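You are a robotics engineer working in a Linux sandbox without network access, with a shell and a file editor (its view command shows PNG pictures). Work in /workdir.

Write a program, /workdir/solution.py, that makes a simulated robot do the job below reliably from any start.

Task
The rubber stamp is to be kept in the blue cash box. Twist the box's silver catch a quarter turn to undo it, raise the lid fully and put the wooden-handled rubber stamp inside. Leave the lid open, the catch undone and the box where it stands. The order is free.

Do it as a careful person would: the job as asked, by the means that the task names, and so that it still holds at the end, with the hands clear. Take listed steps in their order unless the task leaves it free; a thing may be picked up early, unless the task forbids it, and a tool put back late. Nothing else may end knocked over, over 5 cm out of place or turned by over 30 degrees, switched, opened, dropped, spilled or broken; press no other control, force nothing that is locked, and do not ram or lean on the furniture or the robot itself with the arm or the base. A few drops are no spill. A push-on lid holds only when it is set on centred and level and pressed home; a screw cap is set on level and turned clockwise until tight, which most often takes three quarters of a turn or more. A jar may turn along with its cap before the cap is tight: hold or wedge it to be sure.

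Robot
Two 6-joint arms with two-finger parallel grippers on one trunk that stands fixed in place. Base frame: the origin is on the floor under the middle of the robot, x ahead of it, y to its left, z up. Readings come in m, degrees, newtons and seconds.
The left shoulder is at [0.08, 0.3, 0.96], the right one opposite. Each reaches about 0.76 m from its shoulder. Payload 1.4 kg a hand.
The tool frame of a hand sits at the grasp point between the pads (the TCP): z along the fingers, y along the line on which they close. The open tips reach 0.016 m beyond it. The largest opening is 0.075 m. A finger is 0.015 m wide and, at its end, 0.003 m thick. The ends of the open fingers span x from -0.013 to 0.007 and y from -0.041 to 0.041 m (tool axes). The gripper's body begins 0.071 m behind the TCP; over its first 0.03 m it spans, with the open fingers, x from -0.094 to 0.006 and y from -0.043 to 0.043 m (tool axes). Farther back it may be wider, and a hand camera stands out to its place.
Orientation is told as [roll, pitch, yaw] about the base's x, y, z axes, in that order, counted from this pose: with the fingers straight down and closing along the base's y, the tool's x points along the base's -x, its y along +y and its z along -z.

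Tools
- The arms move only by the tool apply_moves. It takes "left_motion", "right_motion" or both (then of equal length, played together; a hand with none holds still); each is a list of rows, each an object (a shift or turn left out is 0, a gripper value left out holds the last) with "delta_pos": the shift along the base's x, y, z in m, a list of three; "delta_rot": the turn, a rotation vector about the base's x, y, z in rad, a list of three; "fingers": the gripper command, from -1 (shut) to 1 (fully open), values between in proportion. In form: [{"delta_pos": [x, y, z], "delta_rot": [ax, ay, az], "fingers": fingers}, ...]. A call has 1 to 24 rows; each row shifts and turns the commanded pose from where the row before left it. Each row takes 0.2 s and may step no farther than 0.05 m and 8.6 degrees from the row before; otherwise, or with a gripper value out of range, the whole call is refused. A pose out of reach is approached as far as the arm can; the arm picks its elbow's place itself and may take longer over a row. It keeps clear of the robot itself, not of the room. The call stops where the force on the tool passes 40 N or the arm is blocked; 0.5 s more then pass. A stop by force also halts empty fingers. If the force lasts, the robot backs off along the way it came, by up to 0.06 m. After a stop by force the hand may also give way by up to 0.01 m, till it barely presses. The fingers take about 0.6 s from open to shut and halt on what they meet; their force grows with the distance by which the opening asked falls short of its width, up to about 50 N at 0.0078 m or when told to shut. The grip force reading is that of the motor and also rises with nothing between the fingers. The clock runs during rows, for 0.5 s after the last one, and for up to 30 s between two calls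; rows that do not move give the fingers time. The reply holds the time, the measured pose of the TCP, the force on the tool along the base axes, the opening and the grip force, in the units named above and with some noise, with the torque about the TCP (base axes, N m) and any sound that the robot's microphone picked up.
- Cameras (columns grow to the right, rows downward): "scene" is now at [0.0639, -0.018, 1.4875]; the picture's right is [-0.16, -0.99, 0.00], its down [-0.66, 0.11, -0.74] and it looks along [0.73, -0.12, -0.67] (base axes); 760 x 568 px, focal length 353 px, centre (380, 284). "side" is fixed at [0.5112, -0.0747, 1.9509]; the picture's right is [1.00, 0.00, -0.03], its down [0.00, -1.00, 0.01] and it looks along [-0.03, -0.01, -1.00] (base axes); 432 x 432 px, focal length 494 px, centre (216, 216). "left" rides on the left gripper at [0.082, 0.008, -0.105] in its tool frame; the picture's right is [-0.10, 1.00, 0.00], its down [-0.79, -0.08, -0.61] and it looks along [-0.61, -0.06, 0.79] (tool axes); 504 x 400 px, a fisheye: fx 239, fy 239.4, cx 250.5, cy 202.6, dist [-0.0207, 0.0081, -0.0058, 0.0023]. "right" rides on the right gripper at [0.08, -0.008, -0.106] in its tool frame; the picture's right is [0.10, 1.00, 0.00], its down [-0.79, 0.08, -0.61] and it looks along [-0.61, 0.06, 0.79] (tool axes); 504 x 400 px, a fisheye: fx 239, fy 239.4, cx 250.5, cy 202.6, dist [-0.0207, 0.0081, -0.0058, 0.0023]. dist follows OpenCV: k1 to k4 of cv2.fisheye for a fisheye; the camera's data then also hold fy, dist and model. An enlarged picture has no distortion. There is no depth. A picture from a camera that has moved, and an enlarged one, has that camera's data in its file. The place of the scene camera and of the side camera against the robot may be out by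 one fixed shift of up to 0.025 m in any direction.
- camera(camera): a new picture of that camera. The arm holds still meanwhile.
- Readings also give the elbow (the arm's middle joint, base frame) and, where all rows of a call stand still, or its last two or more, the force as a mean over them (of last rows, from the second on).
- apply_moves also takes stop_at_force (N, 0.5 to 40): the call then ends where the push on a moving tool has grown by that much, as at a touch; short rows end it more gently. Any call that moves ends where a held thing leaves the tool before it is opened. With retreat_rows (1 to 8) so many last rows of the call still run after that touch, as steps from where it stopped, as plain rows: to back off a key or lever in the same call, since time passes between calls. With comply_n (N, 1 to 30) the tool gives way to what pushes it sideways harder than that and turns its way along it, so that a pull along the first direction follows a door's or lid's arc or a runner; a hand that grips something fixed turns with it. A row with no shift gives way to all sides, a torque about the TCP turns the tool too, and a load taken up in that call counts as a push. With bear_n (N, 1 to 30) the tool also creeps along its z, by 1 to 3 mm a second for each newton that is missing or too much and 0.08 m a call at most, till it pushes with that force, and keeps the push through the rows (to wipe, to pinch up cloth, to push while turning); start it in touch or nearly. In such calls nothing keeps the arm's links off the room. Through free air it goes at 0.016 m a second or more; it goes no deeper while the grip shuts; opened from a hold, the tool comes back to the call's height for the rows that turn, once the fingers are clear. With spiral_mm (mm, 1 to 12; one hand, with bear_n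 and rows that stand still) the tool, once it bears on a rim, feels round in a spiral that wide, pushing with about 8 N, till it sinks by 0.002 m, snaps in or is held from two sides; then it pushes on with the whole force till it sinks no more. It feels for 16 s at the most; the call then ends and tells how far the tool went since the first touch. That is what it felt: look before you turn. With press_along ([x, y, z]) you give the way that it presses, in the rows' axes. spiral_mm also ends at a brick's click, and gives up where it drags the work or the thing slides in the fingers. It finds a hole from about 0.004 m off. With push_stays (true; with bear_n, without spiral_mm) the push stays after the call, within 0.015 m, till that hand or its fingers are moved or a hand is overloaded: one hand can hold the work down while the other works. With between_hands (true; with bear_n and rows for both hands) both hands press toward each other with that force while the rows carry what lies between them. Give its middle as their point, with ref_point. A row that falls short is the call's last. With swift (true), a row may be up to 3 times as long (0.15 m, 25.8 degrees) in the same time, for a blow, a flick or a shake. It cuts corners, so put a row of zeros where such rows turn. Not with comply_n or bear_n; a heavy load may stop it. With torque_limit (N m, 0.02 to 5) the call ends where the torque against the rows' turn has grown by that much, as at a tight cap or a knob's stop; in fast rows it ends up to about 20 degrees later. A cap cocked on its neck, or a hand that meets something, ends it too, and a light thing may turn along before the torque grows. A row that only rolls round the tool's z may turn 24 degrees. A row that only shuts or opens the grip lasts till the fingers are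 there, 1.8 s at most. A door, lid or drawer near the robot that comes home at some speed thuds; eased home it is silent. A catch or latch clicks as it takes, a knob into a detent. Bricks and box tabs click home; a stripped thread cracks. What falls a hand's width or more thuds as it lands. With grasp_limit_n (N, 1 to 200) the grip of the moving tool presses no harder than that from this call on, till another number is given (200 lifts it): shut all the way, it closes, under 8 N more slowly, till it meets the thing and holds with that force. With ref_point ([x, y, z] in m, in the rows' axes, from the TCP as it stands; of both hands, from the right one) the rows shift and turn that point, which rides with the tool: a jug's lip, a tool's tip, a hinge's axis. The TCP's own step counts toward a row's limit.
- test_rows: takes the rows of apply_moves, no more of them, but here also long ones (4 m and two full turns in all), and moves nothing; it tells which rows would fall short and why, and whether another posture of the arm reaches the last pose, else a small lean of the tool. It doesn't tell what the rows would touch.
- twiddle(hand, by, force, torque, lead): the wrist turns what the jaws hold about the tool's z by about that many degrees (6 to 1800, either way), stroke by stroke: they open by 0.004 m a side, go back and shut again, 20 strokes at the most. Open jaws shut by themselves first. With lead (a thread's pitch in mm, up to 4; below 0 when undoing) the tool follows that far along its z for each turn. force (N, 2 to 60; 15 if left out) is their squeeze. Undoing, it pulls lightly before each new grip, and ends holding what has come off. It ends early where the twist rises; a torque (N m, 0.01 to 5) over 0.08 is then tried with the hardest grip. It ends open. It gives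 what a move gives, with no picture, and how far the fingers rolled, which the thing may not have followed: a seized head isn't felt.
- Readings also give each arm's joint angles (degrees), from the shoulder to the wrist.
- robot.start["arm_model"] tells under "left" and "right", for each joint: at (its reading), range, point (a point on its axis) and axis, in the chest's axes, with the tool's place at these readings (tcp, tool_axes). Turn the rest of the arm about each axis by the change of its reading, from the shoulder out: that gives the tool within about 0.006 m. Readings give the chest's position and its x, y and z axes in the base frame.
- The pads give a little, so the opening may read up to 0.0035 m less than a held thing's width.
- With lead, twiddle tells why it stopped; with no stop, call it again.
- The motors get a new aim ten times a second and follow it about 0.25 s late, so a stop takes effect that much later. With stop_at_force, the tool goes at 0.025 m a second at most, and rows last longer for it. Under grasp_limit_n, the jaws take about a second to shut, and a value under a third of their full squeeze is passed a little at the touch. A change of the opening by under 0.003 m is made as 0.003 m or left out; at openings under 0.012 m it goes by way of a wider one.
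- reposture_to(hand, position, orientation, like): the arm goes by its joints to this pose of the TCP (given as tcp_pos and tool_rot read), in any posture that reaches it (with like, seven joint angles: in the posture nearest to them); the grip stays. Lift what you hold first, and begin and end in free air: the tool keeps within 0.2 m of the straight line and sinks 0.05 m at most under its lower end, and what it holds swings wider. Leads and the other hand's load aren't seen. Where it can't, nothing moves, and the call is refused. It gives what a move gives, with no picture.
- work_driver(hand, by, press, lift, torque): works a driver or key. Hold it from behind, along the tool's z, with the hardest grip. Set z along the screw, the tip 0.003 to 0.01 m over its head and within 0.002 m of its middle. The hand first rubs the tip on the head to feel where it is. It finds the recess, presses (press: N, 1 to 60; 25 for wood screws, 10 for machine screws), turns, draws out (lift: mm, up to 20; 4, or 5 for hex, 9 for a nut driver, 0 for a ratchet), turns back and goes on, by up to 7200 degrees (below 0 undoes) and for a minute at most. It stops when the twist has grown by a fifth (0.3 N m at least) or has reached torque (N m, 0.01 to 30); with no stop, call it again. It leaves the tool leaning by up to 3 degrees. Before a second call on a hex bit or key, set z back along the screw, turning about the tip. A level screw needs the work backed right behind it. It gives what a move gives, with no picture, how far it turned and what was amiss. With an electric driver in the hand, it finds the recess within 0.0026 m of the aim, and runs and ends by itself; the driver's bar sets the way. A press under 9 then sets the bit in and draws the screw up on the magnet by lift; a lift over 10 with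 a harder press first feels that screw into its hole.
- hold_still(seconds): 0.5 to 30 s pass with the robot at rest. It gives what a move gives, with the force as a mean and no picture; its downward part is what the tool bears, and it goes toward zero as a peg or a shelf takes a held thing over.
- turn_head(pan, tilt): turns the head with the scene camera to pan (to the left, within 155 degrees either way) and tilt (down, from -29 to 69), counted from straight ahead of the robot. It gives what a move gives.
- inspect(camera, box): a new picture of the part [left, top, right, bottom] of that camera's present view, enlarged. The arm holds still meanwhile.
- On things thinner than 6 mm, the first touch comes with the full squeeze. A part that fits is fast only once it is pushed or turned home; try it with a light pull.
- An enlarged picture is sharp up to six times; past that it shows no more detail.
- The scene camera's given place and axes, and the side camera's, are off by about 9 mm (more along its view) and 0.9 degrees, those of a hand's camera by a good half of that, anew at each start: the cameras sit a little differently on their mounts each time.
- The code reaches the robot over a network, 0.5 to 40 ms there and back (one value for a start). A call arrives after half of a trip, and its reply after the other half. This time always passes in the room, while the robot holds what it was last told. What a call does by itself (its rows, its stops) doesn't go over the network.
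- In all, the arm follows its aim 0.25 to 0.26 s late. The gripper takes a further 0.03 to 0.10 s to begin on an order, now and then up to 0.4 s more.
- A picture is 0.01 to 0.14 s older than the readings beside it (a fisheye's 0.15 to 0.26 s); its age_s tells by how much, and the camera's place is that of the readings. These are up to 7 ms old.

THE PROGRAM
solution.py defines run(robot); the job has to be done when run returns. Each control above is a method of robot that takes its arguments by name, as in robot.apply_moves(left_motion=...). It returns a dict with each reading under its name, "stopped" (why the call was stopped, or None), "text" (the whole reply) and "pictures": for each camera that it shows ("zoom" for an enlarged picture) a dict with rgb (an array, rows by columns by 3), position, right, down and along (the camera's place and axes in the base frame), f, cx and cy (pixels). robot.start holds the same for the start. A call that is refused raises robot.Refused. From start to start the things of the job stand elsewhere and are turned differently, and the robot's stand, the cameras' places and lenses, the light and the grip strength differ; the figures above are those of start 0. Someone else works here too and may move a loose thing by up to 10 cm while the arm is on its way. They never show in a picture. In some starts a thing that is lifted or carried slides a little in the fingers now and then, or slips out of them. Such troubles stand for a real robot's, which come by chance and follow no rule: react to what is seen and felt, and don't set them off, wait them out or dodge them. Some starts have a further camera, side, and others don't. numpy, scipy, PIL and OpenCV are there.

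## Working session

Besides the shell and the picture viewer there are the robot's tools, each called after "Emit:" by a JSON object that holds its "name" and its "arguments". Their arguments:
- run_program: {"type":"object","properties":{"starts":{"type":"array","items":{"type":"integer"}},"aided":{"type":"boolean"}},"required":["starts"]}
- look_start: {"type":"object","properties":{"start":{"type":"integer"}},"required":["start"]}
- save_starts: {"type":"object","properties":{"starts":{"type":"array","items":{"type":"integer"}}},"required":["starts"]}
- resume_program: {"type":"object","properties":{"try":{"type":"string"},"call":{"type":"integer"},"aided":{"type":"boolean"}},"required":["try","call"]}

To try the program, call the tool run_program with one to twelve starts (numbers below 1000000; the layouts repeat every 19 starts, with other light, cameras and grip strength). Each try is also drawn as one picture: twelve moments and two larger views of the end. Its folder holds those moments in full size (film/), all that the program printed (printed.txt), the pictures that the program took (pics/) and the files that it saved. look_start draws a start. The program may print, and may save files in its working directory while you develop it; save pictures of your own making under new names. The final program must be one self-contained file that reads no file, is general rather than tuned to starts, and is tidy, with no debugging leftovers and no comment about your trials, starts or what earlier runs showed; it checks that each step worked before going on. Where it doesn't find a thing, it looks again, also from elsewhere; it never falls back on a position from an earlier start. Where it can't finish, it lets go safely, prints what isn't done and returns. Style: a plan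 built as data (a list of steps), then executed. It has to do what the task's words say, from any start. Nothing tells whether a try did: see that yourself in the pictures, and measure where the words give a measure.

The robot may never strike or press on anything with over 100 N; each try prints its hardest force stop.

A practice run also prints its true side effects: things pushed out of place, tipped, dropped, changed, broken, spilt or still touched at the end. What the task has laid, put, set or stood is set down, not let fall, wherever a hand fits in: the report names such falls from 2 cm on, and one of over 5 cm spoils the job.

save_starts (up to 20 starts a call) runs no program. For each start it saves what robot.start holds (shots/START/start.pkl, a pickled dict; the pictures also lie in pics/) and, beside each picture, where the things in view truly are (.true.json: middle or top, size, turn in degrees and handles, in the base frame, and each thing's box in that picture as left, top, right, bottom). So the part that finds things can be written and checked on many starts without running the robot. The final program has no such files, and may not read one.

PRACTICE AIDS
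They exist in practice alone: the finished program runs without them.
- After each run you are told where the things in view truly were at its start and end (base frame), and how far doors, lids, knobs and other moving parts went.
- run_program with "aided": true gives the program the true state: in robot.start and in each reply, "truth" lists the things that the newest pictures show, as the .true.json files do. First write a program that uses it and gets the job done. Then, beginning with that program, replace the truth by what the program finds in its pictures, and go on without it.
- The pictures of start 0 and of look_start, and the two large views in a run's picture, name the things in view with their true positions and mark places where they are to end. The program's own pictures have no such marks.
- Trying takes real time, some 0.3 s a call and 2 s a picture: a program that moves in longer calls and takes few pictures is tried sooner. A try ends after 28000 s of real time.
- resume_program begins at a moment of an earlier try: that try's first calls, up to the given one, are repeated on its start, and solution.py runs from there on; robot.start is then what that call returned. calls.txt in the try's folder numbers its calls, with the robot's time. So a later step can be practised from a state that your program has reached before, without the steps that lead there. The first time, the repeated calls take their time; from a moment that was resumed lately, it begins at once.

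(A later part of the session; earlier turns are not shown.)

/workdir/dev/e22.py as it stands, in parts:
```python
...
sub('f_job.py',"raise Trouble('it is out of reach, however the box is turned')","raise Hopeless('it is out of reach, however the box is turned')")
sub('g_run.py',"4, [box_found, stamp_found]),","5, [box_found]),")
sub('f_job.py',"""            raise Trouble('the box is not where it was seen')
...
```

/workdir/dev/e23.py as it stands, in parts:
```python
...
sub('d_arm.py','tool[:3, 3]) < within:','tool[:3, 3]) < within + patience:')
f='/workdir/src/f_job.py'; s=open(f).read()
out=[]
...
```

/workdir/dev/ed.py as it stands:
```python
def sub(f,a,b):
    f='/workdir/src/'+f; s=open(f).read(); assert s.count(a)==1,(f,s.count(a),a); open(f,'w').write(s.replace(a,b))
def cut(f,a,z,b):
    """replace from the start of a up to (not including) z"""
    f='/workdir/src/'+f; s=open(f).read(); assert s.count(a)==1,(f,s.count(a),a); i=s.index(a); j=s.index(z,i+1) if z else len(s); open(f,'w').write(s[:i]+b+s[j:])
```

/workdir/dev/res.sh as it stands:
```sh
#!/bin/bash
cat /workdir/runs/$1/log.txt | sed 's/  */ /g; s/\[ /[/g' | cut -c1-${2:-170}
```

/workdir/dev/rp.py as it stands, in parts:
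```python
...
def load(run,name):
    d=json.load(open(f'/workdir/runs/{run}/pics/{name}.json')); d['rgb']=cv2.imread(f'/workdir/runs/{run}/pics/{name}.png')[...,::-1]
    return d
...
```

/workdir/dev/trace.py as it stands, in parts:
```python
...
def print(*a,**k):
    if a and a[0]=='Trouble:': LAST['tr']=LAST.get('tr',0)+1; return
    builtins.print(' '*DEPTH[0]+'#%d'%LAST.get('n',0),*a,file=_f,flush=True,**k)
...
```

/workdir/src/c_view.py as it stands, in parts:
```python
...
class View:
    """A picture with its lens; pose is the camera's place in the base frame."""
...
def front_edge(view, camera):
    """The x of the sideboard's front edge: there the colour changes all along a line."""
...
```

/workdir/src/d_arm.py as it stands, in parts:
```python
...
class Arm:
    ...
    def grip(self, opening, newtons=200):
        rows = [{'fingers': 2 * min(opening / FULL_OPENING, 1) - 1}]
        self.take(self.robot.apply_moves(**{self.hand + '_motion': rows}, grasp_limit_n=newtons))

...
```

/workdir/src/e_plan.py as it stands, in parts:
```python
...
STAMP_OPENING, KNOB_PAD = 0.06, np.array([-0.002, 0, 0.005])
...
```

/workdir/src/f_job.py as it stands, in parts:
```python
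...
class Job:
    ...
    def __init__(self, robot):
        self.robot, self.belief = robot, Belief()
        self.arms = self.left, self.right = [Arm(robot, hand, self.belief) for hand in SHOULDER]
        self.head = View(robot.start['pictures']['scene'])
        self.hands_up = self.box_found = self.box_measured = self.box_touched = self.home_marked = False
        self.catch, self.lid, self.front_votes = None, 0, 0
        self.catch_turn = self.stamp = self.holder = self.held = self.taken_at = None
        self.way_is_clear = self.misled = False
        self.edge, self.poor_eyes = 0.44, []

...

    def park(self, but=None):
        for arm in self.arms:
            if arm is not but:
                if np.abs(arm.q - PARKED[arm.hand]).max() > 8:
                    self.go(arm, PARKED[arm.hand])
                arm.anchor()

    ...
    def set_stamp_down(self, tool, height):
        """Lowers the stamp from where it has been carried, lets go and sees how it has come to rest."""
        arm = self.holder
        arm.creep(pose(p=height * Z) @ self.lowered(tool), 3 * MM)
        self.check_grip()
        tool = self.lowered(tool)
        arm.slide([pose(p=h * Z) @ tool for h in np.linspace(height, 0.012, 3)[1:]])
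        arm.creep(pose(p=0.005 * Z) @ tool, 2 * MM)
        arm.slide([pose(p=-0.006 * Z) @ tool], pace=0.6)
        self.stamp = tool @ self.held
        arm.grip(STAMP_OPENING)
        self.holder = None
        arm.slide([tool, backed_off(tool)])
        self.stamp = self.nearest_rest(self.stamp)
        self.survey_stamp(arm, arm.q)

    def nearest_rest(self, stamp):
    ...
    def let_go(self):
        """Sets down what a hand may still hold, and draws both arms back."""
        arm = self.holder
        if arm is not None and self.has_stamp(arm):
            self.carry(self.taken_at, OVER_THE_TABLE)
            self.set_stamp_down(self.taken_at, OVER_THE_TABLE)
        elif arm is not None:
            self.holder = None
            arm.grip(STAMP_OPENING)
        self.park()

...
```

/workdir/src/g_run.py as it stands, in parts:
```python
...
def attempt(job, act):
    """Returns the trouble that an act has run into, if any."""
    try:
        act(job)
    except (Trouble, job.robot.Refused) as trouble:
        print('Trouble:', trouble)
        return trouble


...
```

Emit:
{"name": "run_program", "arguments": {"starts": [4011,19631,85641,171028,285258,423161,570223,779797]}}

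```text
start 4011: the program ran to its end; ended at 390 s after 216 calls; force stops 0; side effects: none; picture: runs/038_start4011/film.png
truly, at the start (base frame, m): cash box catch middle [0.687, 0.049, 0.937], turned to 0.0 degrees (shut 0.0, open 90.0); cash box lid middle [0.595, 0.063, 0.976], turned to -0.0 degrees (shut 0.0, open 105.0); rubber stamp middle [0.803, -0.102, 0.939], turned -62.0 degrees; cash box middle [0.591, 0.061, 0.927], turned 174.0 degrees; stock card middle [0.57, 0.34, 0.9], turned -90.0 degrees; top side drawer unit drawer middle [0.712, 0.15, 0.773], slid to 0.0 (shut 0.0, open 0.475); ink pad middle [0.76, 0.25, 0.908], turned 0.0 degrees; coin middle [0.78, -0.24, 0.901], turned 60.0 degrees; coin middle [0.78, -0.2, 0.901], turned 30.0 degrees; coin middle [0.78, -0.16, 0.901], turned 0.0 degrees; microfibre cloth middle [0.701, -0.579, 0.903], its own corners [[0.531, -0.745, 0.903], [0.855, -0.747, 0.904], [0.863, -0.424, 0.903], [0.54, -0.422, 0.905]], 100% lying open; second side drawer unit drawer middle [0.712, 0.15, 0.619], slid to 0.0 (shut 0.0, open 0.475); side cupboard door middle [0.515, -0.452, 0.485], turned to 0.0 degrees (shut 0.0, open 108.0)
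truly, at the end (base frame, m): cash box catch middle [0.695, 0.034, 0.927], turned to 90.0 degrees (shut 0.0, open 90.0); cash box lid middle [0.473, 0.078, 1.038], turned to 105.0 degrees (shut 0.0, open 105.0); rubber stamp middle [0.583, 0.026, 0.943], turned -23.0 degrees; cash box middle [0.601, 0.056, 0.927], turned 172.0 degrees; stock card middle [0.57, 0.34, 0.9], turned -90.0 degrees
truly, parts that move: cash box catch turns from 0 (shut) to 90 (open) degrees: 0 at the start, 0 to 90 on the way, 90 at the end; cash box lid turns from 0 (shut) to 105 (open) degrees: -0 at the start, -0 to 105 on the way, 105 at the end; top side drawer unit drawer slides from 0 (shut) to 475 (open) mm: 0 at the start, 0 to 0 on the way, 0 at the end; second side drawer unit drawer slides from 0 (shut) to 475 (open) mm: 0 at the start, 0 to 0 on the way, 0 at the end; side cupboard door turns from 0 (shut) to 108 (open) degrees: 0 at the start, 0 to 0 on the way, 0 at the end; stapler arm turns from 0 (shut) to 9 (open) degrees: -0 at the start, -0 to -0 on the way, -0 at the end

start 19631: the program ran to its end; ended at 419 s after 242 calls; force stops 0; side effects: none; picture: runs/038_start19631/film.png
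truly, at the start (base frame, m): cash box catch middle [0.769, 0.175, 0.937], turned to 0.0 degrees (shut 0.0, open 90.0); cash box lid middle [0.706, 0.107, 0.976], turned to -0.0 degrees (shut 0.0, open 105.0); rubber stamp middle [0.591, -0.117, 0.939], turned -76.0 degrees; cash box middle [0.706, 0.102, 0.927], turned -129.0 degrees; stock card middle [0.57, 0.44, 0.9], turned -90.0 degrees; top side drawer unit drawer middle [0.712, 0.25, 0.773], slid to 0.0 (shut 0.0, open 0.475); microfibre cloth middle [0.701, -0.479, 0.903], its own corners [[0.531, -0.645, 0.903], [0.855, -0.647, 0.904], [0.863, -0.324, 0.903], [0.54, -0.322, 0.905]], 100% lying open; ink pad middle [0.76, 0.35, 0.908], turned 0.0 degrees; coin middle [0.78, -0.14, 0.901], turned 60.0 degrees; side cupboard door middle [0.515, -0.352, 0.485], turned to 0.0 degrees (shut 0.0, open 108.0); second side drawer unit drawer middle [0.712, 0.25, 0.619], slid to 0.0 (shut 0.0, open 0.475); coin middle [0.78, -0.1, 0.901], turned 30.0 degrees
truly, at the end (base frame, m): cash box catch middle [0.768, 0.172, 0.927], turned to 90.0 degrees (shut 0.0, open 90.0); cash box lid middle [0.619, 0.001, 1.038], turned to 105.0 degrees (shut 0.0, open 105.0); rubber stamp middle [0.642, 0.136, 0.943], turned -58.0 degrees; cash box middle [0.702, 0.101, 0.927], turned -128.0 degrees; stock card middle [0.57, 0.44, 0.9], turned -90.0 degrees; microfibre cloth middle [0.701, -0.479, 0.903], its own corners [[0.531, -0.645, 0.903], [0.855, -0.647, 0.904], [0.863, -0.324, 0.903], [0.54, -0.322, 0.905]], 100% lying open
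truly, parts that move: cash box catch turns from 0 (shut) to 90 (open) degrees: 0 at the start, 0 to 90 on the way, 90 at the end; cash box lid turns from 0 (shut) to 105 (open) degrees: -0 at the start, -0 to 105 on the way, 105 at the end; top side drawer unit drawer slides from 0 (shut) to 475 (open) mm: 0 at the start, 0 to 0 on the way, 0 at the end; side cupboard door turns from 0 (shut) to 108 (open) degrees: 0 at the start, 0 to 0 on the way, 0 at the end; second side drawer unit drawer slides from 0 (shut) to 475 (open) mm: 0 at the start, 0 to 0 on the way, 0 at the end; stapler arm turns from 0 (shut) to 9 (open) degrees: -0 at the start, -0 to -0 on the way, -0 at the end

start 85641: the program ran to its end; ended at 343 s after 212 calls; force stops 0; side effects: none; picture: runs/038_start85641/film.png
truly, at the start (base frame, m): cash box catch middle [0.568, 0.047, 0.937], turned to 0.0 degrees (shut 0.0, open 90.0); cash box lid middle [0.565, -0.045, 0.976], turned to -0.0 degrees (shut 0.0, open 105.0); rubber stamp middle [0.782, -0.091, 0.939], turned -41.0 degrees; cash box middle [0.568, -0.049, 0.927], turned -89.0 degrees; stock card middle [0.57, 0.34, 0.9], turned -90.0 degrees; top side drawer unit drawer middle [0.712, 0.15, 0.773], slid to 0.0 (shut 0.0, open 0.475); ink pad middle [0.76, 0.25, 0.908], turned 0.0 degrees; coin middle [0.78, -0.24, 0.901], turned 60.0 degrees; coin middle [0.78, -0.2, 0.901], turned 30.0 degrees; coin middle [0.78, -0.16, 0.901], turned 0.0 degrees; microfibre cloth middle [0.701, -0.579, 0.903], its own corners [[0.531, -0.745, 0.903], [0.855, -0.747, 0.904], [0.863, -0.424, 0.903], [0.54, -0.422, 0.905]], 100% lying open; second side drawer unit drawer middle [0.712, 0.15, 0.619], slid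 to 0.0 (shut 0.0, open 0.475); side cupboard door middle [0.515, -0.452, 0.485], turned to 0.0 degrees (shut 0.0, open 108.0)
truly, at the end (base frame, m): cash box catch middle [0.566, 0.044, 0.927], turned to 90.0 degrees (shut 0.0, open 90.0); cash box lid middle [0.581, -0.182, 1.038], turned to 105.0 degrees (shut 0.0, open 105.0); rubber stamp middle [0.558, -0.054, 0.943], turned -67.0 degrees; cash box middle [0.57, -0.052, 0.927], turned -84.0 degrees; stock card middle [0.57, 0.34, 0.9], turned -90.0 degrees; microfibre cloth middle [0.701, -0.579, 0.903], its own corners [[0.531, -0.745, 0.903], [0.855, -0.747, 0.904], [0.863, -0.424, 0.903], [0.54, -0.422, 0.905]], 100% lying open
truly, parts that move: cash box catch turns from 0 (shut) to 90 (open) degrees: 0 at the start, 0 to 90 on the way, 90 at the end; cash box lid turns from 0 (shut) to 105 (open) degrees: -0 at the start, -0 to 105 on the way, 105 at the end; top side drawer unit drawer slides from 0 (shut) to 475 (open) mm: 0 at the start, 0 to 0 on the way, 0 at the end; second side drawer unit drawer slides from 0 (shut) to 475 (open) mm: 0 at the start, 0 to 0 on the way, 0 at the end; side cupboard door turns from 0 (shut) to 108 (open) degrees: 0 at the start, 0 to 0 on the way, 0 at the end; stapler arm turns from 0 (shut) to 9 (open) degrees: -0 at the start, -0 to -0 on the way, -0 at the end

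start 171028: the program ran to its end; ended at 392 s after 216 calls; force stops 0; side effects: none; picture: runs/038_start171028/film.png
truly, at the start (base frame, m): cash box catch middle [0.678, -0.038, 0.937], turned to 0.0 degrees (shut 0.0, open 90.0); cash box lid middle [0.589, -0.063, 0.976], turned to -0.0 degrees (shut 0.0, open 105.0); rubber stamp middle [0.708, -0.31, 0.939], turned -100.0 degrees; cash box middle [0.586, -0.067, 0.927], turned -161.0 degrees; stock card middle [0.57, 0.34, 0.9], turned -90.0 degrees; top side drawer unit drawer middle [0.712, 0.15, 0.773], slid to 0.0 (shut 0.0, open 0.475); ink pad middle [0.76, 0.25, 0.908], turned 0.0 degrees; coin middle [0.78, -0.24, 0.901], turned 60.0 degrees; coin middle [0.78, -0.2, 0.901], turned 30.0 degrees; coin middle [0.78, -0.16, 0.901], turned 0.0 degrees; microfibre cloth middle [0.701, -0.579, 0.903], its own corners [[0.531, -0.745, 0.903], [0.855, -0.747, 0.904], [0.863, -0.424, 0.903], [0.54, -0.422, 0.905]], 100% lying open; second side drawer unit drawer middle [0.712, 0.15, 0.619], slid to 0.0 (shut 0.0, open 0.475); side cupboard door middle [0.515, -0.452, 0.485], turned to 0.0 degrees (shut 0.0, open 108.0)
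truly, at the end (base frame, m): cash box catch middle [0.68, -0.04, 0.927], turned to 90.0 degrees (shut 0.0, open 90.0); cash box lid middle [0.462, -0.105, 1.038], turned to 105.0 degrees (shut 0.0, open 105.0); rubber stamp middle [0.571, -0.047, 0.943], turned -92.0 degrees; cash box middle [0.586, -0.065, 0.927], turned -161.0 degrees; stock card middle [0.57, 0.34, 0.9], turned -90.0 degrees
truly, parts that move: cash box catch turns from 0 (shut) to 90 (open) degrees: 0 at the start, 0 to 90 on the way, 90 at the end; cash box lid turns from 0 (shut) to 105 (open) degrees: -0 at the start, -0 to 105 on the way, 105 at the end; top side drawer unit drawer slides from 0 (shut) to 475 (open) mm: 0 at the start, 0 to 0 on the way, 0 at the end; second side drawer unit drawer slides from 0 (shut) to 475 (open) mm: 0 at the start, 0 to 0 on the way, 0 at the end; side cupboard door turns from 0 (shut) to 108 (open) degrees: 0 at the start, 0 to 0 on the way, 0 at the end; stapler arm turns from 0 (shut) to 9 (open) degrees: -0 at the start, -0 to -0 on the way, -0 at the end

start 285258: the program ran to its end; ended at 378 s after 215 calls; force stops 0; side effects: none; picture: runs/038_start285258/film.png
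truly, at the start (base frame, m): cash box catch middle [0.644, 0.108, 0.937], turned to 0.0 degrees (shut 0.0, open 90.0); cash box lid middle [0.552, 0.103, 0.976], turned to -0.0 degrees (shut 0.0, open 105.0); rubber stamp middle [0.765, -0.032, 0.939], turned -150.0 degrees; cash box middle [0.548, 0.1, 0.927], turned -174.0 degrees; stock card middle [0.57, 0.39, 0.9], turned -90.0 degrees; top side drawer unit drawer middle [0.712, 0.2, 0.773], slid to 0.0 (shut 0.0, open 0.475); ink pad middle [0.76, 0.3, 0.908], turned 0.0 degrees; microfibre cloth middle [0.701, -0.529, 0.903], its own corners [[0.531, -0.695, 0.903], [0.855, -0.697, 0.904], [0.863, -0.374, 0.903], [0.54, -0.372, 0.905]], 100% lying open; coin middle [0.78, -0.19, 0.901], turned 60.0 degrees; coin middle [0.78, -0.15, 0.901], turned 30.0 degrees; second side drawer unit drawer middle [0.712, 0.2, 0.619], slid to 0.0 (shut 0.0, open 0.475); side cupboard door middle [0.515, -0.402, 0.485], turned to 0.0 degrees (shut 0.0, open 108.0); coin middle [0.78, -0.11, 0.901], turned 0.0 degrees
truly, at the end (base frame, m): cash box catch middle [0.645, 0.095, 0.927], turned to 90.0 degrees (shut 0.0, open 90.0); cash box lid middle [0.418, 0.092, 1.038], turned to 105.0 degrees (shut 0.0, open 105.0); rubber stamp middle [0.554, 0.061, 0.943], turned -115.0 degrees; cash box middle [0.549, 0.096, 0.927], turned -177.0 degrees; stock card middle [0.57, 0.39, 0.9], turned -90.0 degrees; microfibre cloth middle [0.701, -0.529, 0.903], its own corners [[0.531, -0.695, 0.903], [0.855, -0.697, 0.904], [0.863, -0.374, 0.903], [0.54, -0.372, 0.905]], 100% lying open
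truly, parts that move: cash box catch turns from 0 (shut) to 90 (open) degrees: 0 at the start, 0 to 90 on the way, 90 at the end; cash box lid turns from 0 (shut) to 105 (open) degrees: -0 at the start, -0 to 105 on the way, 105 at the end; top side drawer unit drawer slides from 0 (shut) to 475 (open) mm: 0 at the start, 0 to 0 on the way, 0 at the end; second side drawer unit drawer slides from 0 (shut) to 475 (open) mm: 0 at the start, 0 to 0 on the way, 0 at the end; side cupboard door turns from 0 (shut) to 108 (open) degrees: 0 at the start, 0 to 0 on the way, 0 at the end; stapler arm turns from 0 (shut) to 9 (open) degrees: -0 at the start, -0 to -0 on the way, -0 at the end; spray bottle trigger turns from 0 (shut) to 20 (open) degrees: -0 at the start, -0 to -0 on the way, -0 at the end

start 423161: the program ran to its end; ended at 400 s after 221 calls; force stops 0; side effects: none; picture: runs/038_start423161/film.png
truly, at the start (base frame, m): cash box catch middle [0.685, 0.111, 0.937], turned to 0.0 degrees (shut 0.0, open 90.0); cash box lid middle [0.594, 0.095, 0.976], turned to -0.0 degrees (shut 0.0, open 105.0); rubber stamp middle [0.624, -0.15, 0.939], turned 19.0 degrees; cash box middle [0.591, 0.091, 0.927], turned -167.0 degrees; stock card middle [0.52, 0.49, 0.9], turned -90.0 degrees; microfibre cloth middle [0.651, -0.429, 0.903], its own corners [[0.481, -0.595, 0.903], [0.805, -0.597, 0.904], [0.813, -0.274, 0.903], [0.49, -0.272, 0.905]], 100% lying open; top side drawer unit drawer middle [0.662, 0.3, 0.773], slid to 0.0 (shut 0.0, open 0.475); ink pad middle [0.71, 0.4, 0.908], turned 0.0 degrees; side cupboard door middle [0.465, -0.302, 0.485], turned to 0.0 degrees (shut 0.0, open 108.0); second side drawer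 unit drawer middle [0.662, 0.3, 0.619], slid to 0.0 (shut 0.0, open 0.475)
truly, at the end (base frame, m): cash box catch middle [0.689, 0.107, 0.927], turned to 90.0 degrees (shut 0.0, open 90.0); cash box lid middle [0.466, 0.063, 1.038], turned to 105.0 degrees (shut 0.0, open 105.0); rubber stamp middle [0.62, 0.012, 0.943], turned 62.0 degrees; cash box middle [0.594, 0.091, 0.927], turned -166.0 degrees; stock card middle [0.52, 0.49, 0.9], turned -90.0 degrees; microfibre cloth middle [0.651, -0.429, 0.903], its own corners [[0.481, -0.595, 0.903], [0.805, -0.597, 0.904], [0.813, -0.274, 0.903], [0.49, -0.272, 0.905]], 100% lying open; ink pad middle [0.71, 0.4, 0.908], turned 0.0 degrees
truly, parts that move: cash box catch turns from 0 (shut) to 90 (open) degrees: 0 at the start, 0 to 90 on the way, 90 at the end; cash box lid turns from 0 (shut) to 105 (open) degrees: -0 at the start, -0 to 105 on the way, 105 at the end; top side drawer unit drawer slides from 0 (shut) to 475 (open) mm: 0 at the start, 0 to 0 on the way, 0 at the end; side cupboard door turns from 0 (shut) to 108 (open) degrees: 0 at the start, 0 to 0 on the way, 0 at the end; second side drawer unit drawer slides from 0 (shut) to 475 (open) mm: 0 at the start, 0 to 0 on the way, 0 at the end; spray bottle trigger turns from 0 (shut) to 20 (open) degrees: -0 at the start, -0 to -0 on the way, -0 at the end; stapler arm turns from 0 (shut) to 9 (open) degrees: -0 at the start, -0 to -0 on the way, -0 at the end

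start 570223: the program ran to its end; ended at 319 s after 188 calls; force stops 0; side effects: none; picture: runs/038_start570223/film.png
truly, at the start (base frame, m): cash box catch middle [0.652, 0.06, 0.937], turned to 0.0 degrees (shut 0.0, open 90.0); cash box lid middle [0.564, 0.089, 0.976], turned to -0.0 degrees (shut 0.0, open 105.0); rubber stamp middle [0.66, -0.282, 0.939], turned 96.0 degrees; cash box middle [0.559, 0.087, 0.927], turned 165.0 degrees; stock card middle [0.57, 0.34, 0.9], turned -90.0 degrees; top side drawer unit drawer middle [0.712, 0.15, 0.773], slid to 0.0 (shut 0.0, open 0.475); ink pad middle [0.76, 0.25, 0.908], turned 0.0 degrees; coin middle [0.78, -0.24, 0.901], turned 60.0 degrees; coin middle [0.78, -0.2, 0.901], turned 30.0 degrees; coin middle [0.78, -0.16, 0.901], turned 0.0 degrees; microfibre cloth middle [0.701, -0.579, 0.903], its own corners [[0.531, -0.745, 0.903], [0.855, -0.747, 0.904], [0.863, -0.424, 0.903], [0.54, -0.422, 0.905]], 100% lying open; second side drawer unit drawer middle [0.712, 0.15, 0.619], slid to 0.0 (shut 0.0, open 0.475); side cupboard door middle [0.515, -0.452, 0.485], turned to 0.0 degrees (shut 0.0, open 108.0)
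truly, at the end (base frame, m): cash box catch middle [0.65, 0.047, 0.927], turned to 90.0 degrees (shut 0.0, open 90.0); cash box lid middle [0.436, 0.122, 1.038], turned to 105.0 degrees (shut 0.0, open 105.0); rubber stamp middle [0.544, 0.064, 0.943], turned 153.0 degrees; cash box middle [0.56, 0.082, 0.927], turned 163.0 degrees; stock card middle [0.57, 0.34, 0.9], turned -90.0 degrees
truly, parts that move: cash box catch turns from 0 (shut) to 90 (open) degrees: 0 at the start, 0 to 90 on the way, 90 at the end; cash box lid turns from 0 (shut) to 105 (open) degrees: -0 at the start, -0 to 105 on the way, 105 at the end; top side drawer unit drawer slides from 0 (shut) to 475 (open) mm: 0 at the start, 0 to 0 on the way, 0 at the end; second side drawer unit drawer slides from 0 (shut) to 475 (open) mm: 0 at the start, 0 to 0 on the way, 0 at the end; side cupboard door turns from 0 (shut) to 108 (open) degrees: 0 at the start, 0 to 0 on the way, 0 at the end; stapler arm turns from 0 (shut) to 9 (open) degrees: -0 at the start, -0 to -0 on the way, -0 at the end

start 779797: the program ran to its end; ended at 455 s after 248 calls; force stops 0; side effects: none; picture: runs/038_start779797/film.png
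truly, at the start (base frame, m): cash box catch middle [0.684, -0.145, 0.937], turned to 0.0 degrees (shut 0.0, open 90.0); cash box lid middle [0.592, -0.133, 0.976], turned to -0.0 degrees (shut 0.0, open 105.0); rubber stamp middle [0.634, -0.344, 0.939], turned 121.0 degrees; cash box middle [0.588, -0.135, 0.927], turned 175.0 degrees; stock card middle [0.57, 0.29, 0.9], turned -90.0 degrees; ink pad middle [0.76, 0.2, 0.908], turned 0.0 degrees; top side drawer unit drawer middle [0.712, 0.1, 0.773], slid to 0.0 (shut 0.0, open 0.475)
truly, at the end (base frame, m): cash box catch middle [0.683, -0.152, 0.928], turned to 87.8 degrees (shut 0.0, open 90.0); cash box lid middle [0.457, -0.127, 1.038], turned to 105.0 degrees (shut 0.0, open 105.0); rubber stamp middle [0.584, -0.183, 0.943], turned 165.0 degrees; cash box middle [0.587, -0.138, 0.927], turned 176.0 degrees; stock card middle [0.57, 0.29, 0.9], turned -90.0 degrees
truly, parts that move: cash box catch turns from 0 (shut) to 90 (open) degrees: 0 at the start, 0 to 88.2 on the way, 87.8 at the end; cash box lid turns from 0 (shut) to 105 (open) degrees: -0 at the start, -0 to 105 on the way, 105 at the end; top side drawer unit drawer slides from 0 (shut) to 475 (open) mm: 0 at the start, 0 to 0 on the way, 0 at the end; spray bottle trigger turns from 0 (shut) to 20 (open) degrees: -0 at the start, -0 to -0 on the way, -0 at the end; stapler arm turns from 0 (shut) to 9 (open) degrees: -0 at the start, -0 to -0 on the way, -0 at the end; second side drawer unit drawer slides from 0 (shut) to 475 (open) mm: 0 at the start, 0 to 0 on the way, 0 at the end
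```

```bash
cd /workdir; for r in runs/038*; do s=$(basename $r); echo "== $s"; ./dev/res.sh $s 130 | grep -E "False|!|creep|moved True|swivel|STOP|TEXT|make_room|END" | head -22; done
```

```text
== 038_start171028
 #27 make_room the stamp 13.9 right 60 
 #74 see_box r False 0.69 tip [1.9 161.7 36.8] moved [0.0 -0.1 -0.1]
 #89 swivel 125s
 #89 make_room the catch 6.1 left 75 131s
 #123 make_room the lid 7.6 left 27 
#178 swivel 80s
#216 END 1036s cpu 182s
== 038_start19631
 #53 swivel 89s
 #53 make_room the catch 7.8 left 75 100s
 #112 swivel 96s
 #112 make_room the lid 9.4 left 27 
#165 swivel 82s
 #165 make_room the stamp 14.0 right 60 
 #190 creep off [-3.0 -3.0 -2.4] q3 26
 #228 creep off [-1.7 -0.1 -2.6] q3 28
#242 END 1003s cpu 168s
== 038_start285258
 #27 make_room the stamp 7.6 right 60 
 #41 creep off [-3.1 -2.1 -1.6] q3 29
 #88 swivel 71s
 #88 make_room the catch 7.3 left 75 88s
 #121 make_room the lid 9.0 left 27 
#176 swivel 99s
#215 END 827s cpu 89s
== 038_start4011
 #27 make_room the stamp 5.0 right 60 
 #90 swivel 113s
 #90 make_room the catch 4.9 left 75 125s
 #121 make_room the lid 9.4 left 27 
 #161 see_box r False 0.62 tip [66.8 161.0 39.0] moved [0.0 -0.1 0.0]
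#177 swivel 102s
#216 END 870s cpu 101s
== 038_start423161
 #27 make_room the stamp 14.0 right 60 
 #50 creep off [-2.1 -0.3 -2.7] q3 26
 #80 see_box r False 0.60 tip [-0.1 162.8 36.4] moved [0.0 -0.1 0.0]
 #96 swivel 128s
 #96 make_room the catch 7.1 left 75 134s
 #110 see_box l False 0.17 tip [-107.4 17.0 88.6] moved [-0.0 -0.0 0.3]
 #130 make_room the lid 9.3 left 27 
#183 swivel 85s
#221 END 1048s cpu 177s
== 038_start570223
 #56 swivel 111s
 #56 make_room the catch 7.7 left 75 125s
 #87 make_room the lid 9.3 left 27 
#145 swivel 108s
 #161 creep off [1.7 -0.3 2.4] q3 69
#188 END 693s cpu 88s
== 038_start779797
 #27 make_room the stamp 14.0 right 60 
 #47 creep off [-4.6 -0.0 -3.0] q3 25
 #91 swivel 129s
 #91 make_room the catch 7.5 left 75 135s
 #123 make_room the lid 9.4 left 27 
#178 swivel 96s
 #178 make_room the stamp 8.0 right 60 
#248 END 1116s cpu 203s
== 038_start85641
 #53 swivel 125s
 #53 make_room the stamp 9.4 right 60 218s
 #69 creep off [-3.4 -1.5 -0.1] q3 26
 #87 make_room the catch 12.4 left 0 9s
 #146 swivel 108s
 #146 make_room the lid 9.4 right 27 
#212 END 748s cpu 82s
```

View /workdir/runs/038_start285258/film.png

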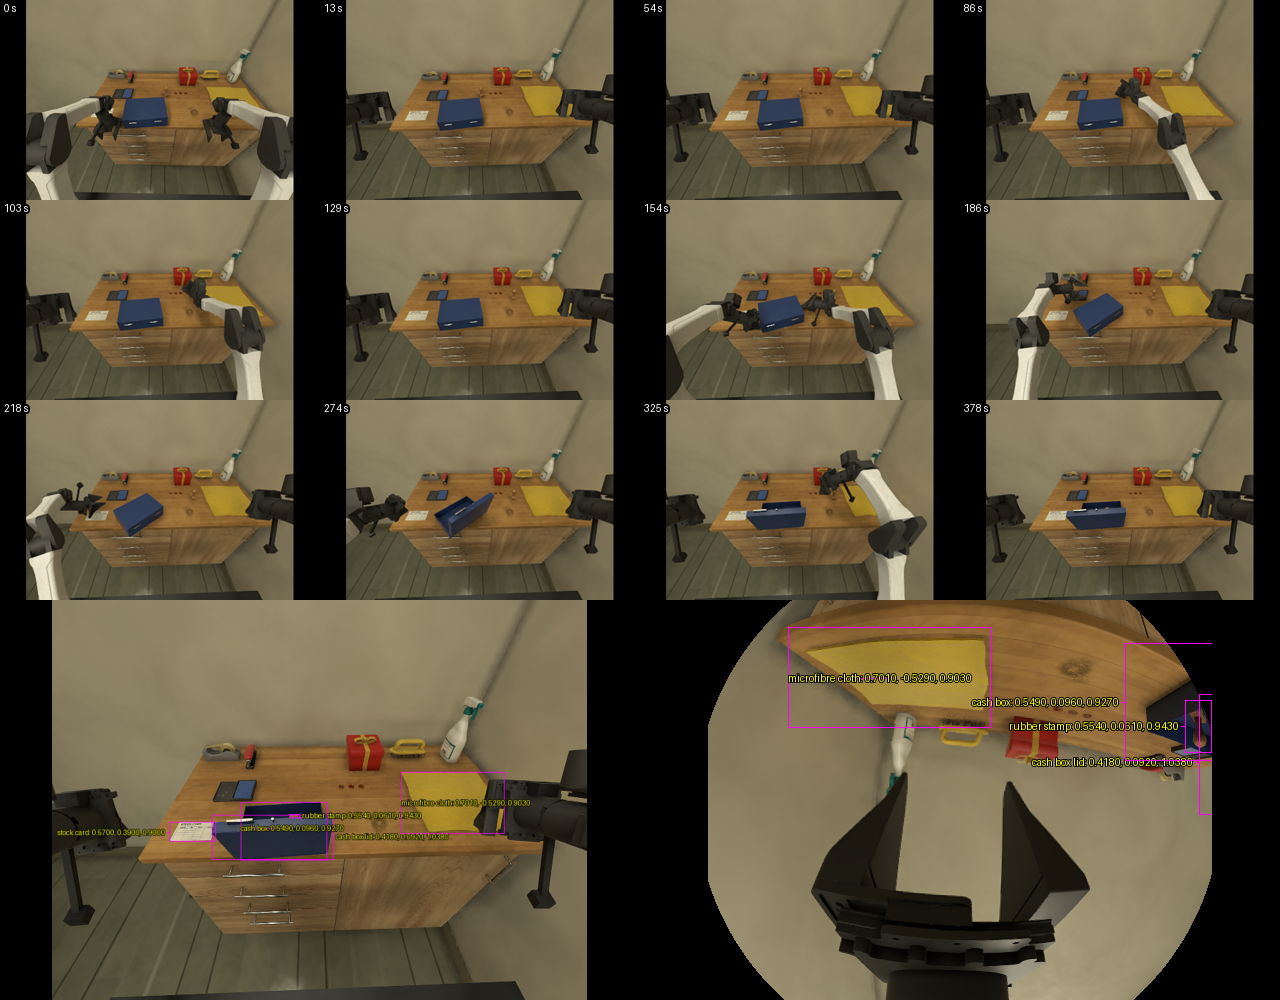

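```bash
cd /workdir/dev; rm -rf src_038; cp -r ../src src_038; cat > e24.py <<'E'
from ed import *
sub('f_job.py','''    def park(self, but=None):
        for arm in self.arms:
''','''    def park(self, but=None):
        self.let_go()
        for arm in self.arms:
''')
sub('f_job.py','''        """Sets down what a hand may still hold, and draws both arms back."""''','''        """Takes the stamp back to where it was picked up, if a hand still holds it."""''')
sub('f_job.py','''            arm.grip(STAMP_OPENING)
        self.park()

    def recover(self):
        self.let_go()
''','''            arm.grip(STAMP_OPENING)

    def recover(self):
        """Empties the hands, draws them back and sees how the box now stands."""
        self.park()
''')
sub('g_run.py','''    """Returns the trouble that an act has run into, if any."""
''','''    """Returns the trouble that an act has run into, if any. A picture that cannot be worked out is one too."""
''')
sub('g_run.py',"except (Trouble, job.robot.Refused) as trouble:","except (Trouble, job.robot.Refused, ValueError, IndexError, cv2.error) as trouble:")
E
python3 e24.py; cat > fe.py <<'E'
import pickle,glob,json,sys
exec(''.join(open(f).read() for f in sorted(glob.glob('/workdir/src/[a-y]_*.py'))))
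for d in sorted(glob.glob('/workdir/shots/*/start.pkl'),key=lambda p:int(p.split('/')[-2])):
    s=int(d.split('/')[-2]); st=pickle.load(open(d,'rb')); v=View(st['pictures']['scene'])
    print(s,'%.0f'%(1e3*(front_edge(v,v.pose)-{12:.42,10:.52}.get(s%19,.47))),end=' | ')
E
timeout 200 python3 fe.py; echo; cat ../src/[a-y]_*.py > /tmp/all.py; python3 - <<'E'
import ast,re,collections
s=open('/tmp/all.py').read(); t=ast.parse(s)
words=collections.Counter(re.findall(r'\w+',s))
defs=[n.name for n in ast.walk(t) if isinstance(n,(ast.FunctionDef,ast.ClassDef))]+[n.id for n in ast.walk(t) if isinstance(n,ast.Name) and isinstance(n.ctx,ast.Store)]+[n.attr for n in ast.walk(t) if isinstance(n,ast.Attribute) and isinstance(n.ctx,ast.Store)]
print('unused',[d for d in set(defs) if words[d]<2])
for f in ast.walk(t):
    if isinstance(f,ast.FunctionDef):
        st={n.id for n in ast.walk(f) if isinstance(n,ast.Name) and isinstance(n.ctx,ast.Store)}|{a.arg for a in f.args.args}
        ld={n.id for n in ast.walk(f) if isinstance(n,ast.Name) and isinstance(n.ctx,ast.Load)}
        u=st-ld-{'_','__','self'}
        if u: print(f.name,u)
print(collections.Counter(min(len(l)//10*10,160) for l in s.split('\n')))
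E
```

```text
0 -22 | 1 -18 | 2 -22 | 3 -6 | 4 16 | 5 -10 | 6 -8 | 7 6 | 8 -10 | 9 -8 | 10 -24 | 11 -12 | 12 -34 | 13 -14 | 14 -8 | 15 -2 | 16 -12 | 17 -4 | 18 14 | 
unused []
Counter({0: 419, 20: 247, 30: 227, 60: 160, 70: 156, 40: 150, 50: 142, 80: 131, 100: 107, 90: 102, 10: 95, 110: 81, 120: 62, 130: 12, 140: 4})
```

```bash
cd /workdir/dev; python3 - <<'E'
from ed import *
sub('f_job.py',"self.edge, self.poor_eyes = 0.44, []","self.edge, self.poor_eyes = front_edge(self.head, self.head.pose), []")
E
cat ../src/[a-y]_*.py > /tmp/before.py; cd ../src; awk 'length>120 {print FILENAME":"FNR":"$0}' [a-y]_*.py | sed 's/\.py:/:/; s/^\(.\)_[a-z]*/\1/'; python3 -c "import black" 2>&1; python3 -c "import yapf" 2>&1; python3 -c "import autopep8" 2>&1
```

```text
a:121:    """Joint angles for tool poses. Past the arm's reach the elbow angle falls below its least by a degree for each mm."""
a:132:    bend = np.arccos(np.clip((np.minimum(span, longest) ** 2 - UPPER_ARM ** 2 - fore ** 2) / (2 * UPPER_ARM * fore), -1, 1))
a:145:    """The joint angles within their limits that come closest to a tool pose, with the elbow bent enough to hold still."""
b:29:SHUT_BOX, TRAY, LID = block(-85, 85, -125, 125, 0, 80), block(-85, 85, -125, 125, 0, 55), block(-85, 85, -125, 125, 55, 80)
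b:58:STAMP_BLOCK, STAMP_NECK, STAMP_HANDLE = block(-31, 31, -16, 16, 0, 19), block(-6, 6, -6, 6, 19, 44), block(-15, 15, -15, 15, 19, 78)
b:108:    """Bounds that enclose the robot's trunk and neck, the sideboard whose front edge is at this x, and the things along its back."""
b:123:    return [(tool, block(-100, 110, -60, 60, -240, 16)), (plane, np.array([joints.min(0) - 0.06, joints.max(0) + 0.06]))]
c:104:    """For edges at poses M in a camera's frame: points, tangents, how their two faces look away, and outward directions."""
c:111:    """The edges of the box, at pose M in the camera's frame, without those that overlap its other half in the picture."""
c:183:    votes = cv2.resize((ramp(view.blue, -0.25, 0.15) - 0.5) * (1 - view.hidden), None, None, 1 / 3, 1 / 3, cv2.INTER_AREA)
c:214:    """The edges of blurred images, each as a vector at twice the angle of its slope, so that their sign plays no part."""
c:215:    slopes = sum(np.square(cv2.Sobel(image, -1, 1, 0) + 1j * cv2.Sobel(image, -1, 0, 1)) * (width / 8) ** 2 for image in images)
c:222:    """How far the catch of the box at pose M in the camera's frame is turned, by its edges; None if they are not there."""
c:243:    colours = np.ma.masked_array([view.at(image, pixels) for image in (view.light, view.red, view.blue / 2)], [~view.shows(pixels)] * 3)
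c:256:    _, labels, stats, _ = cv2.connectedComponentsWithStats((bare & (light - blur(light, 6) > -0.06)).astype(np.uint8), None, None, None, 4)
c:288:    """2 where the picture shows the stamp's wood or rubber, 1 for its label and the paler wood of the table, 0 elsewhere.
c:307:HANDLE = np.array([(23, 7.7, -0.06), (28, 7.4, -0.06), (33, 7.1, -0.06), (45, 8.9, 0.39), (50, 10.8, 0.39), (55, 12.8, 0.39)])
c:313:    """For stamps at poses M in a camera's frame: points on their edges, outward normals, which are seen, which are outline."""
d:65:        """Fits the box's edges in a picture; camera gives its pose for a state of the filter. False if they are not there."""
d:100:        rows = max(8 * rows_needed(arm.nominal, np.linspace(qs[-1][k], goals[k], 9), pace).max() for k, arm in enumerate(arms))
d:126:        self.first_q, self.aim, self.aim_known, self.calibrated, self.settled = self.q, self.read_pose, False, False, True
d:139:        """The arm in a state of the filter. In its first posture the offsets leave the fingertips where they are read."""
d:157:        """The nearest joint angles that can be asked for. An elbow that is too straight is bent with the tool kept in line."""
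d:164:            self.take(self.robot.reposture_to(hand=self.hand, position=self.aim[:3, 3].tolist(), orientation=angles.tolist()))
d:174:        """Commands for tool poses: ahead of each joint by its lag, and by its give under a force at a point of the tool."""
d:198:            short = np.linalg.solve(J.T @ J + (0.5 * MM) ** 2 * np.eye(6), J.T @ (weights * difference(tool, self.tool)))
d:231:        self.calibrated = self.belief.take_in(lambda mean: view.project(apply(self.mounted_eye(mean), tips)).ravel(), seen.ravel(), 0.7)
e:45:        gaps[:, some] = [nearest(centres, obstacles, thicker if obstacles is groups[-1] else radii) for obstacles in groups]
e:71:            awkward = 1.5 * ramp(tilt, 20, 40) + np.maximum(tilt - 35, 0) + 4 * ramp(np.abs(across - 17), 2, 35) + (opening > 0)
e:72:            return np.minimum(np.minimum(room / 2, gap), 8) + np.minimum(room, 30) / 30 + np.minimum(gap, 15) / 20 - awkward + 3
e:76:        return Plan(best, arm, opening, pad, lambda box, point: tool_at(R, pad, apply(box, point)), tool_at(R, pad, apply(box, points)))
e:144:    """The angle (rad) by which the box trails a pair of hands: their tips slip along it till the squeeze can turn it."""
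e:177:        P, best = search(score, [bearing(arm, apply(box, point)), turn / 2, 35, 0], [80, abs(turn) / 2, 30, 105], 600, 40, 5)
e:178:        return Plan(best, arm, 0, np.array([point, outward]), lambda *where: path(P, *where), path(P, box, goal, shares, offs))
e:189:        return min(plan.score for plan in pair) + sum(plan.score for plan in pair) / 10 - flaw(pair) - 100 * abs(sideways)
e:204:    return all(plan.score > -2 for slide in ((first, last), (last, first)) for plan in plan_swivel(arms, *slide, 0, around))
e:238:        return np.minimum(margin, 14) - askew / 20 - np.abs(P[:, 0] - bearing(arm, knob)) / 50 - np.abs(P[:, 1] - 40) / 50
e:242:    return Plan(best, arm, STAMP_OPENING, P[1:], lambda stamp: tool_at(tool_axes(*P), KNOB_PAD, grip_point(stamp)), None)
e:251:        margin = knob_margin(arm, tool_axes(*P[:, :3].T), knob(P, box), around + hollow_box(box), [pose(p=OVER_THE_RIM * Z)])
e:289:    """Joint angles that lead from start to goal clear of the obstacles; a load (points in the tool's frame) stays low."""
e:319:        cost = np.mean((np.maximum(40 - gaps(q, 7), 0) / 10) ** 3, 1) + np.linalg.norm(np.diff(q, axis=1), axis=2).sum(1) / 50
e:328:    if load is not None or np.any(straight < np.minimum(np.interp(shares, [0, 0.3, 0.7, 1], [straight[0] - 2, 35, 35, straight[-1] - 2]), 35)):
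e:339:    return np.stack([np.interp(np.linspace(0, clock[-1], 2 + int(clock[-1]))[1:], clock, angles) for angles in path.T], 1)
f:100:            for pixel, radius in zip(view.project(centres), (radii + 0.015) * view.focal[0] / np.maximum(centres[:, 2], 0.1)):
f:166:        """Fixes the hand's place against the box from a viewpoint close to the joint angles near, but not one that has failed."""
f:179:        """Takes a close look at the box. Where that fails, the head tells whether it has gone elsewhere, and where to."""
f:221:        moves = [(abs(turn) + 100 * abs(pivot), turn, pivot) for turn in SWIVELS for pivot in pivots if turn or not pivot]
f:278:                if any((plan.arm.tool - plan.path(box, aim, share))[:3, 3] @ self.box[:3, :3] @ plan.pad[1] < -0.02 for plan in plans):
f:314:            planners = [plan_catch] if plan_lid(self.arms, self.home, around).score > FEASIBLE else [plan_lid, plan_catch]
f:419:            arm.slide([pose(p=share * back) @ plan.path(self.box, self.lid, share * OFF_THE_TAB) for share in (0, 0.6, 1.2)])
f:455:        view.hide_before(apply(inv(camera), point), [(inv(camera) @ frame, part) for frame, part in hollow_box(self.box, self.lid)])
f:466:            P, score = finder.fit(lambda P: inv(camera) @ place(P), np.array([span, span, 90 if upright(rest) else 180]))
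f:476:                if len(guesses) < 8 and self.ground(point) == level and 0 < point[0] - self.edge < 0.42 and abs(point[1]) < 0.55:
f:482:        return self.fit_rests(self.stamp_finder(view, camera, middle), camera, np.r_[middle[:2], self.ground(middle)], 0.045)
f:485:        """Takes the hand's camera to a place close to the joint angles near, from which the box does not hide the points."""
f:491:            return 2 * in_sight(eyes, points, walls).mean(1) - 4 * np.abs(np.linalg.norm(sights, axis=1) - 0.22) + 1.5 * steep
f:518:                score, stamp = self.refit_stamp(self.head_view(apply(guess, 0.03 * Z) + AROUND_STAMP), self.head_camera(), guess)
f:523:            if any(self.confirm_stamp(stamp) for score, stamp in sorted(fits, key=lambda fit: -fit[0])[:2] if score > 0.3):
f:545:            R = rot(arm.eye[:3, 1], P[..., 6]) @ rot(camera[2, :3], P[..., 3]) @ rot(camera[0, :3], P[..., 4]) @ rot(camera[1, :3], P[..., 5])
f:552:        """Fixes the resting stamp's place against the hand. Its known height settles what the picture leaves open in depth."""
f:558:        self.belief.take_in(lambda mean: apply(arm.camera(mean) @ M, KNOB)[2:], self.knob[2:], np.hypot(MM, 5 * MM * ray[2]))
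f:562:        self.stamp = pose(p=shift * [1, 1, 0]) @ turn_about(self.knob, rot(Z, yaw_of(seen @ inv(self.stamp)))) @ self.stamp
f:599:        lifts = [pose(p=0.008 * Z - 0.003 * tool[:3, 2]) @ tool, backed_off(tool)] if standing else [pose(p=0.07 * Z) @ tool]
f:612:        arm.travel(route(arm, arm.q, goal, arm.opening, self.obstacles(arm, clutter=False), apply(self.held, STAMP_POINTS)))
f:633:        rests = np.concatenate([stand(0, 0, yaws) @ rest for rest in RESTS] + [stand(0, 0, yaws) @ rest @ stand(0, 0, 180) for rest in RESTS])
f:657:        """How readily the stamp could later be taken from each of these spots: straight into the box, or at least by this arm."""
f:660:        ways += [(drop.arm, drop.pad, 10 * np.linalg.norm(knobs - drop.path(self.home)[:3, 3], axis=1)) for drop in self.drops(self.home, self.arms)]
f:688:                tried.append((0 if gaps[k] > 35 else hindrance(tool @ inv(pick.path(self.stamp)) @ self.stamp), k, pick, tool))
f:708:            return max(min(free.score - 1.5, COMFORTABLE) - plan.score for plan, free in zip(work(around + stamp_parts(stamp)), freely))
f:712:        hit = slides and nearest(apply(self.stamp, STAMP_POINTS), [part for box in places for part in box_parts(box, 0)]) < 15
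f:722:            ways = [(pick, plan_lay(pick.arm, self.box, inv(pick.path(self.stamp)) @ self.stamp, self.furniture)) for pick in picks]
Traceback (most recent call last):
  File "<string>", line 1, in <module>
    import black
ModuleNotFoundError: No module named 'black'
Traceback (most recent call last):
  File "<string>", line 1, in <module>
    import yapf
ModuleNotFoundError: No module named 'yapf'
Traceback (most recent call last):
  File "<string>", line 1, in <module>
    import autopep8
ModuleNotFoundError: No module named 'autopep8'
```

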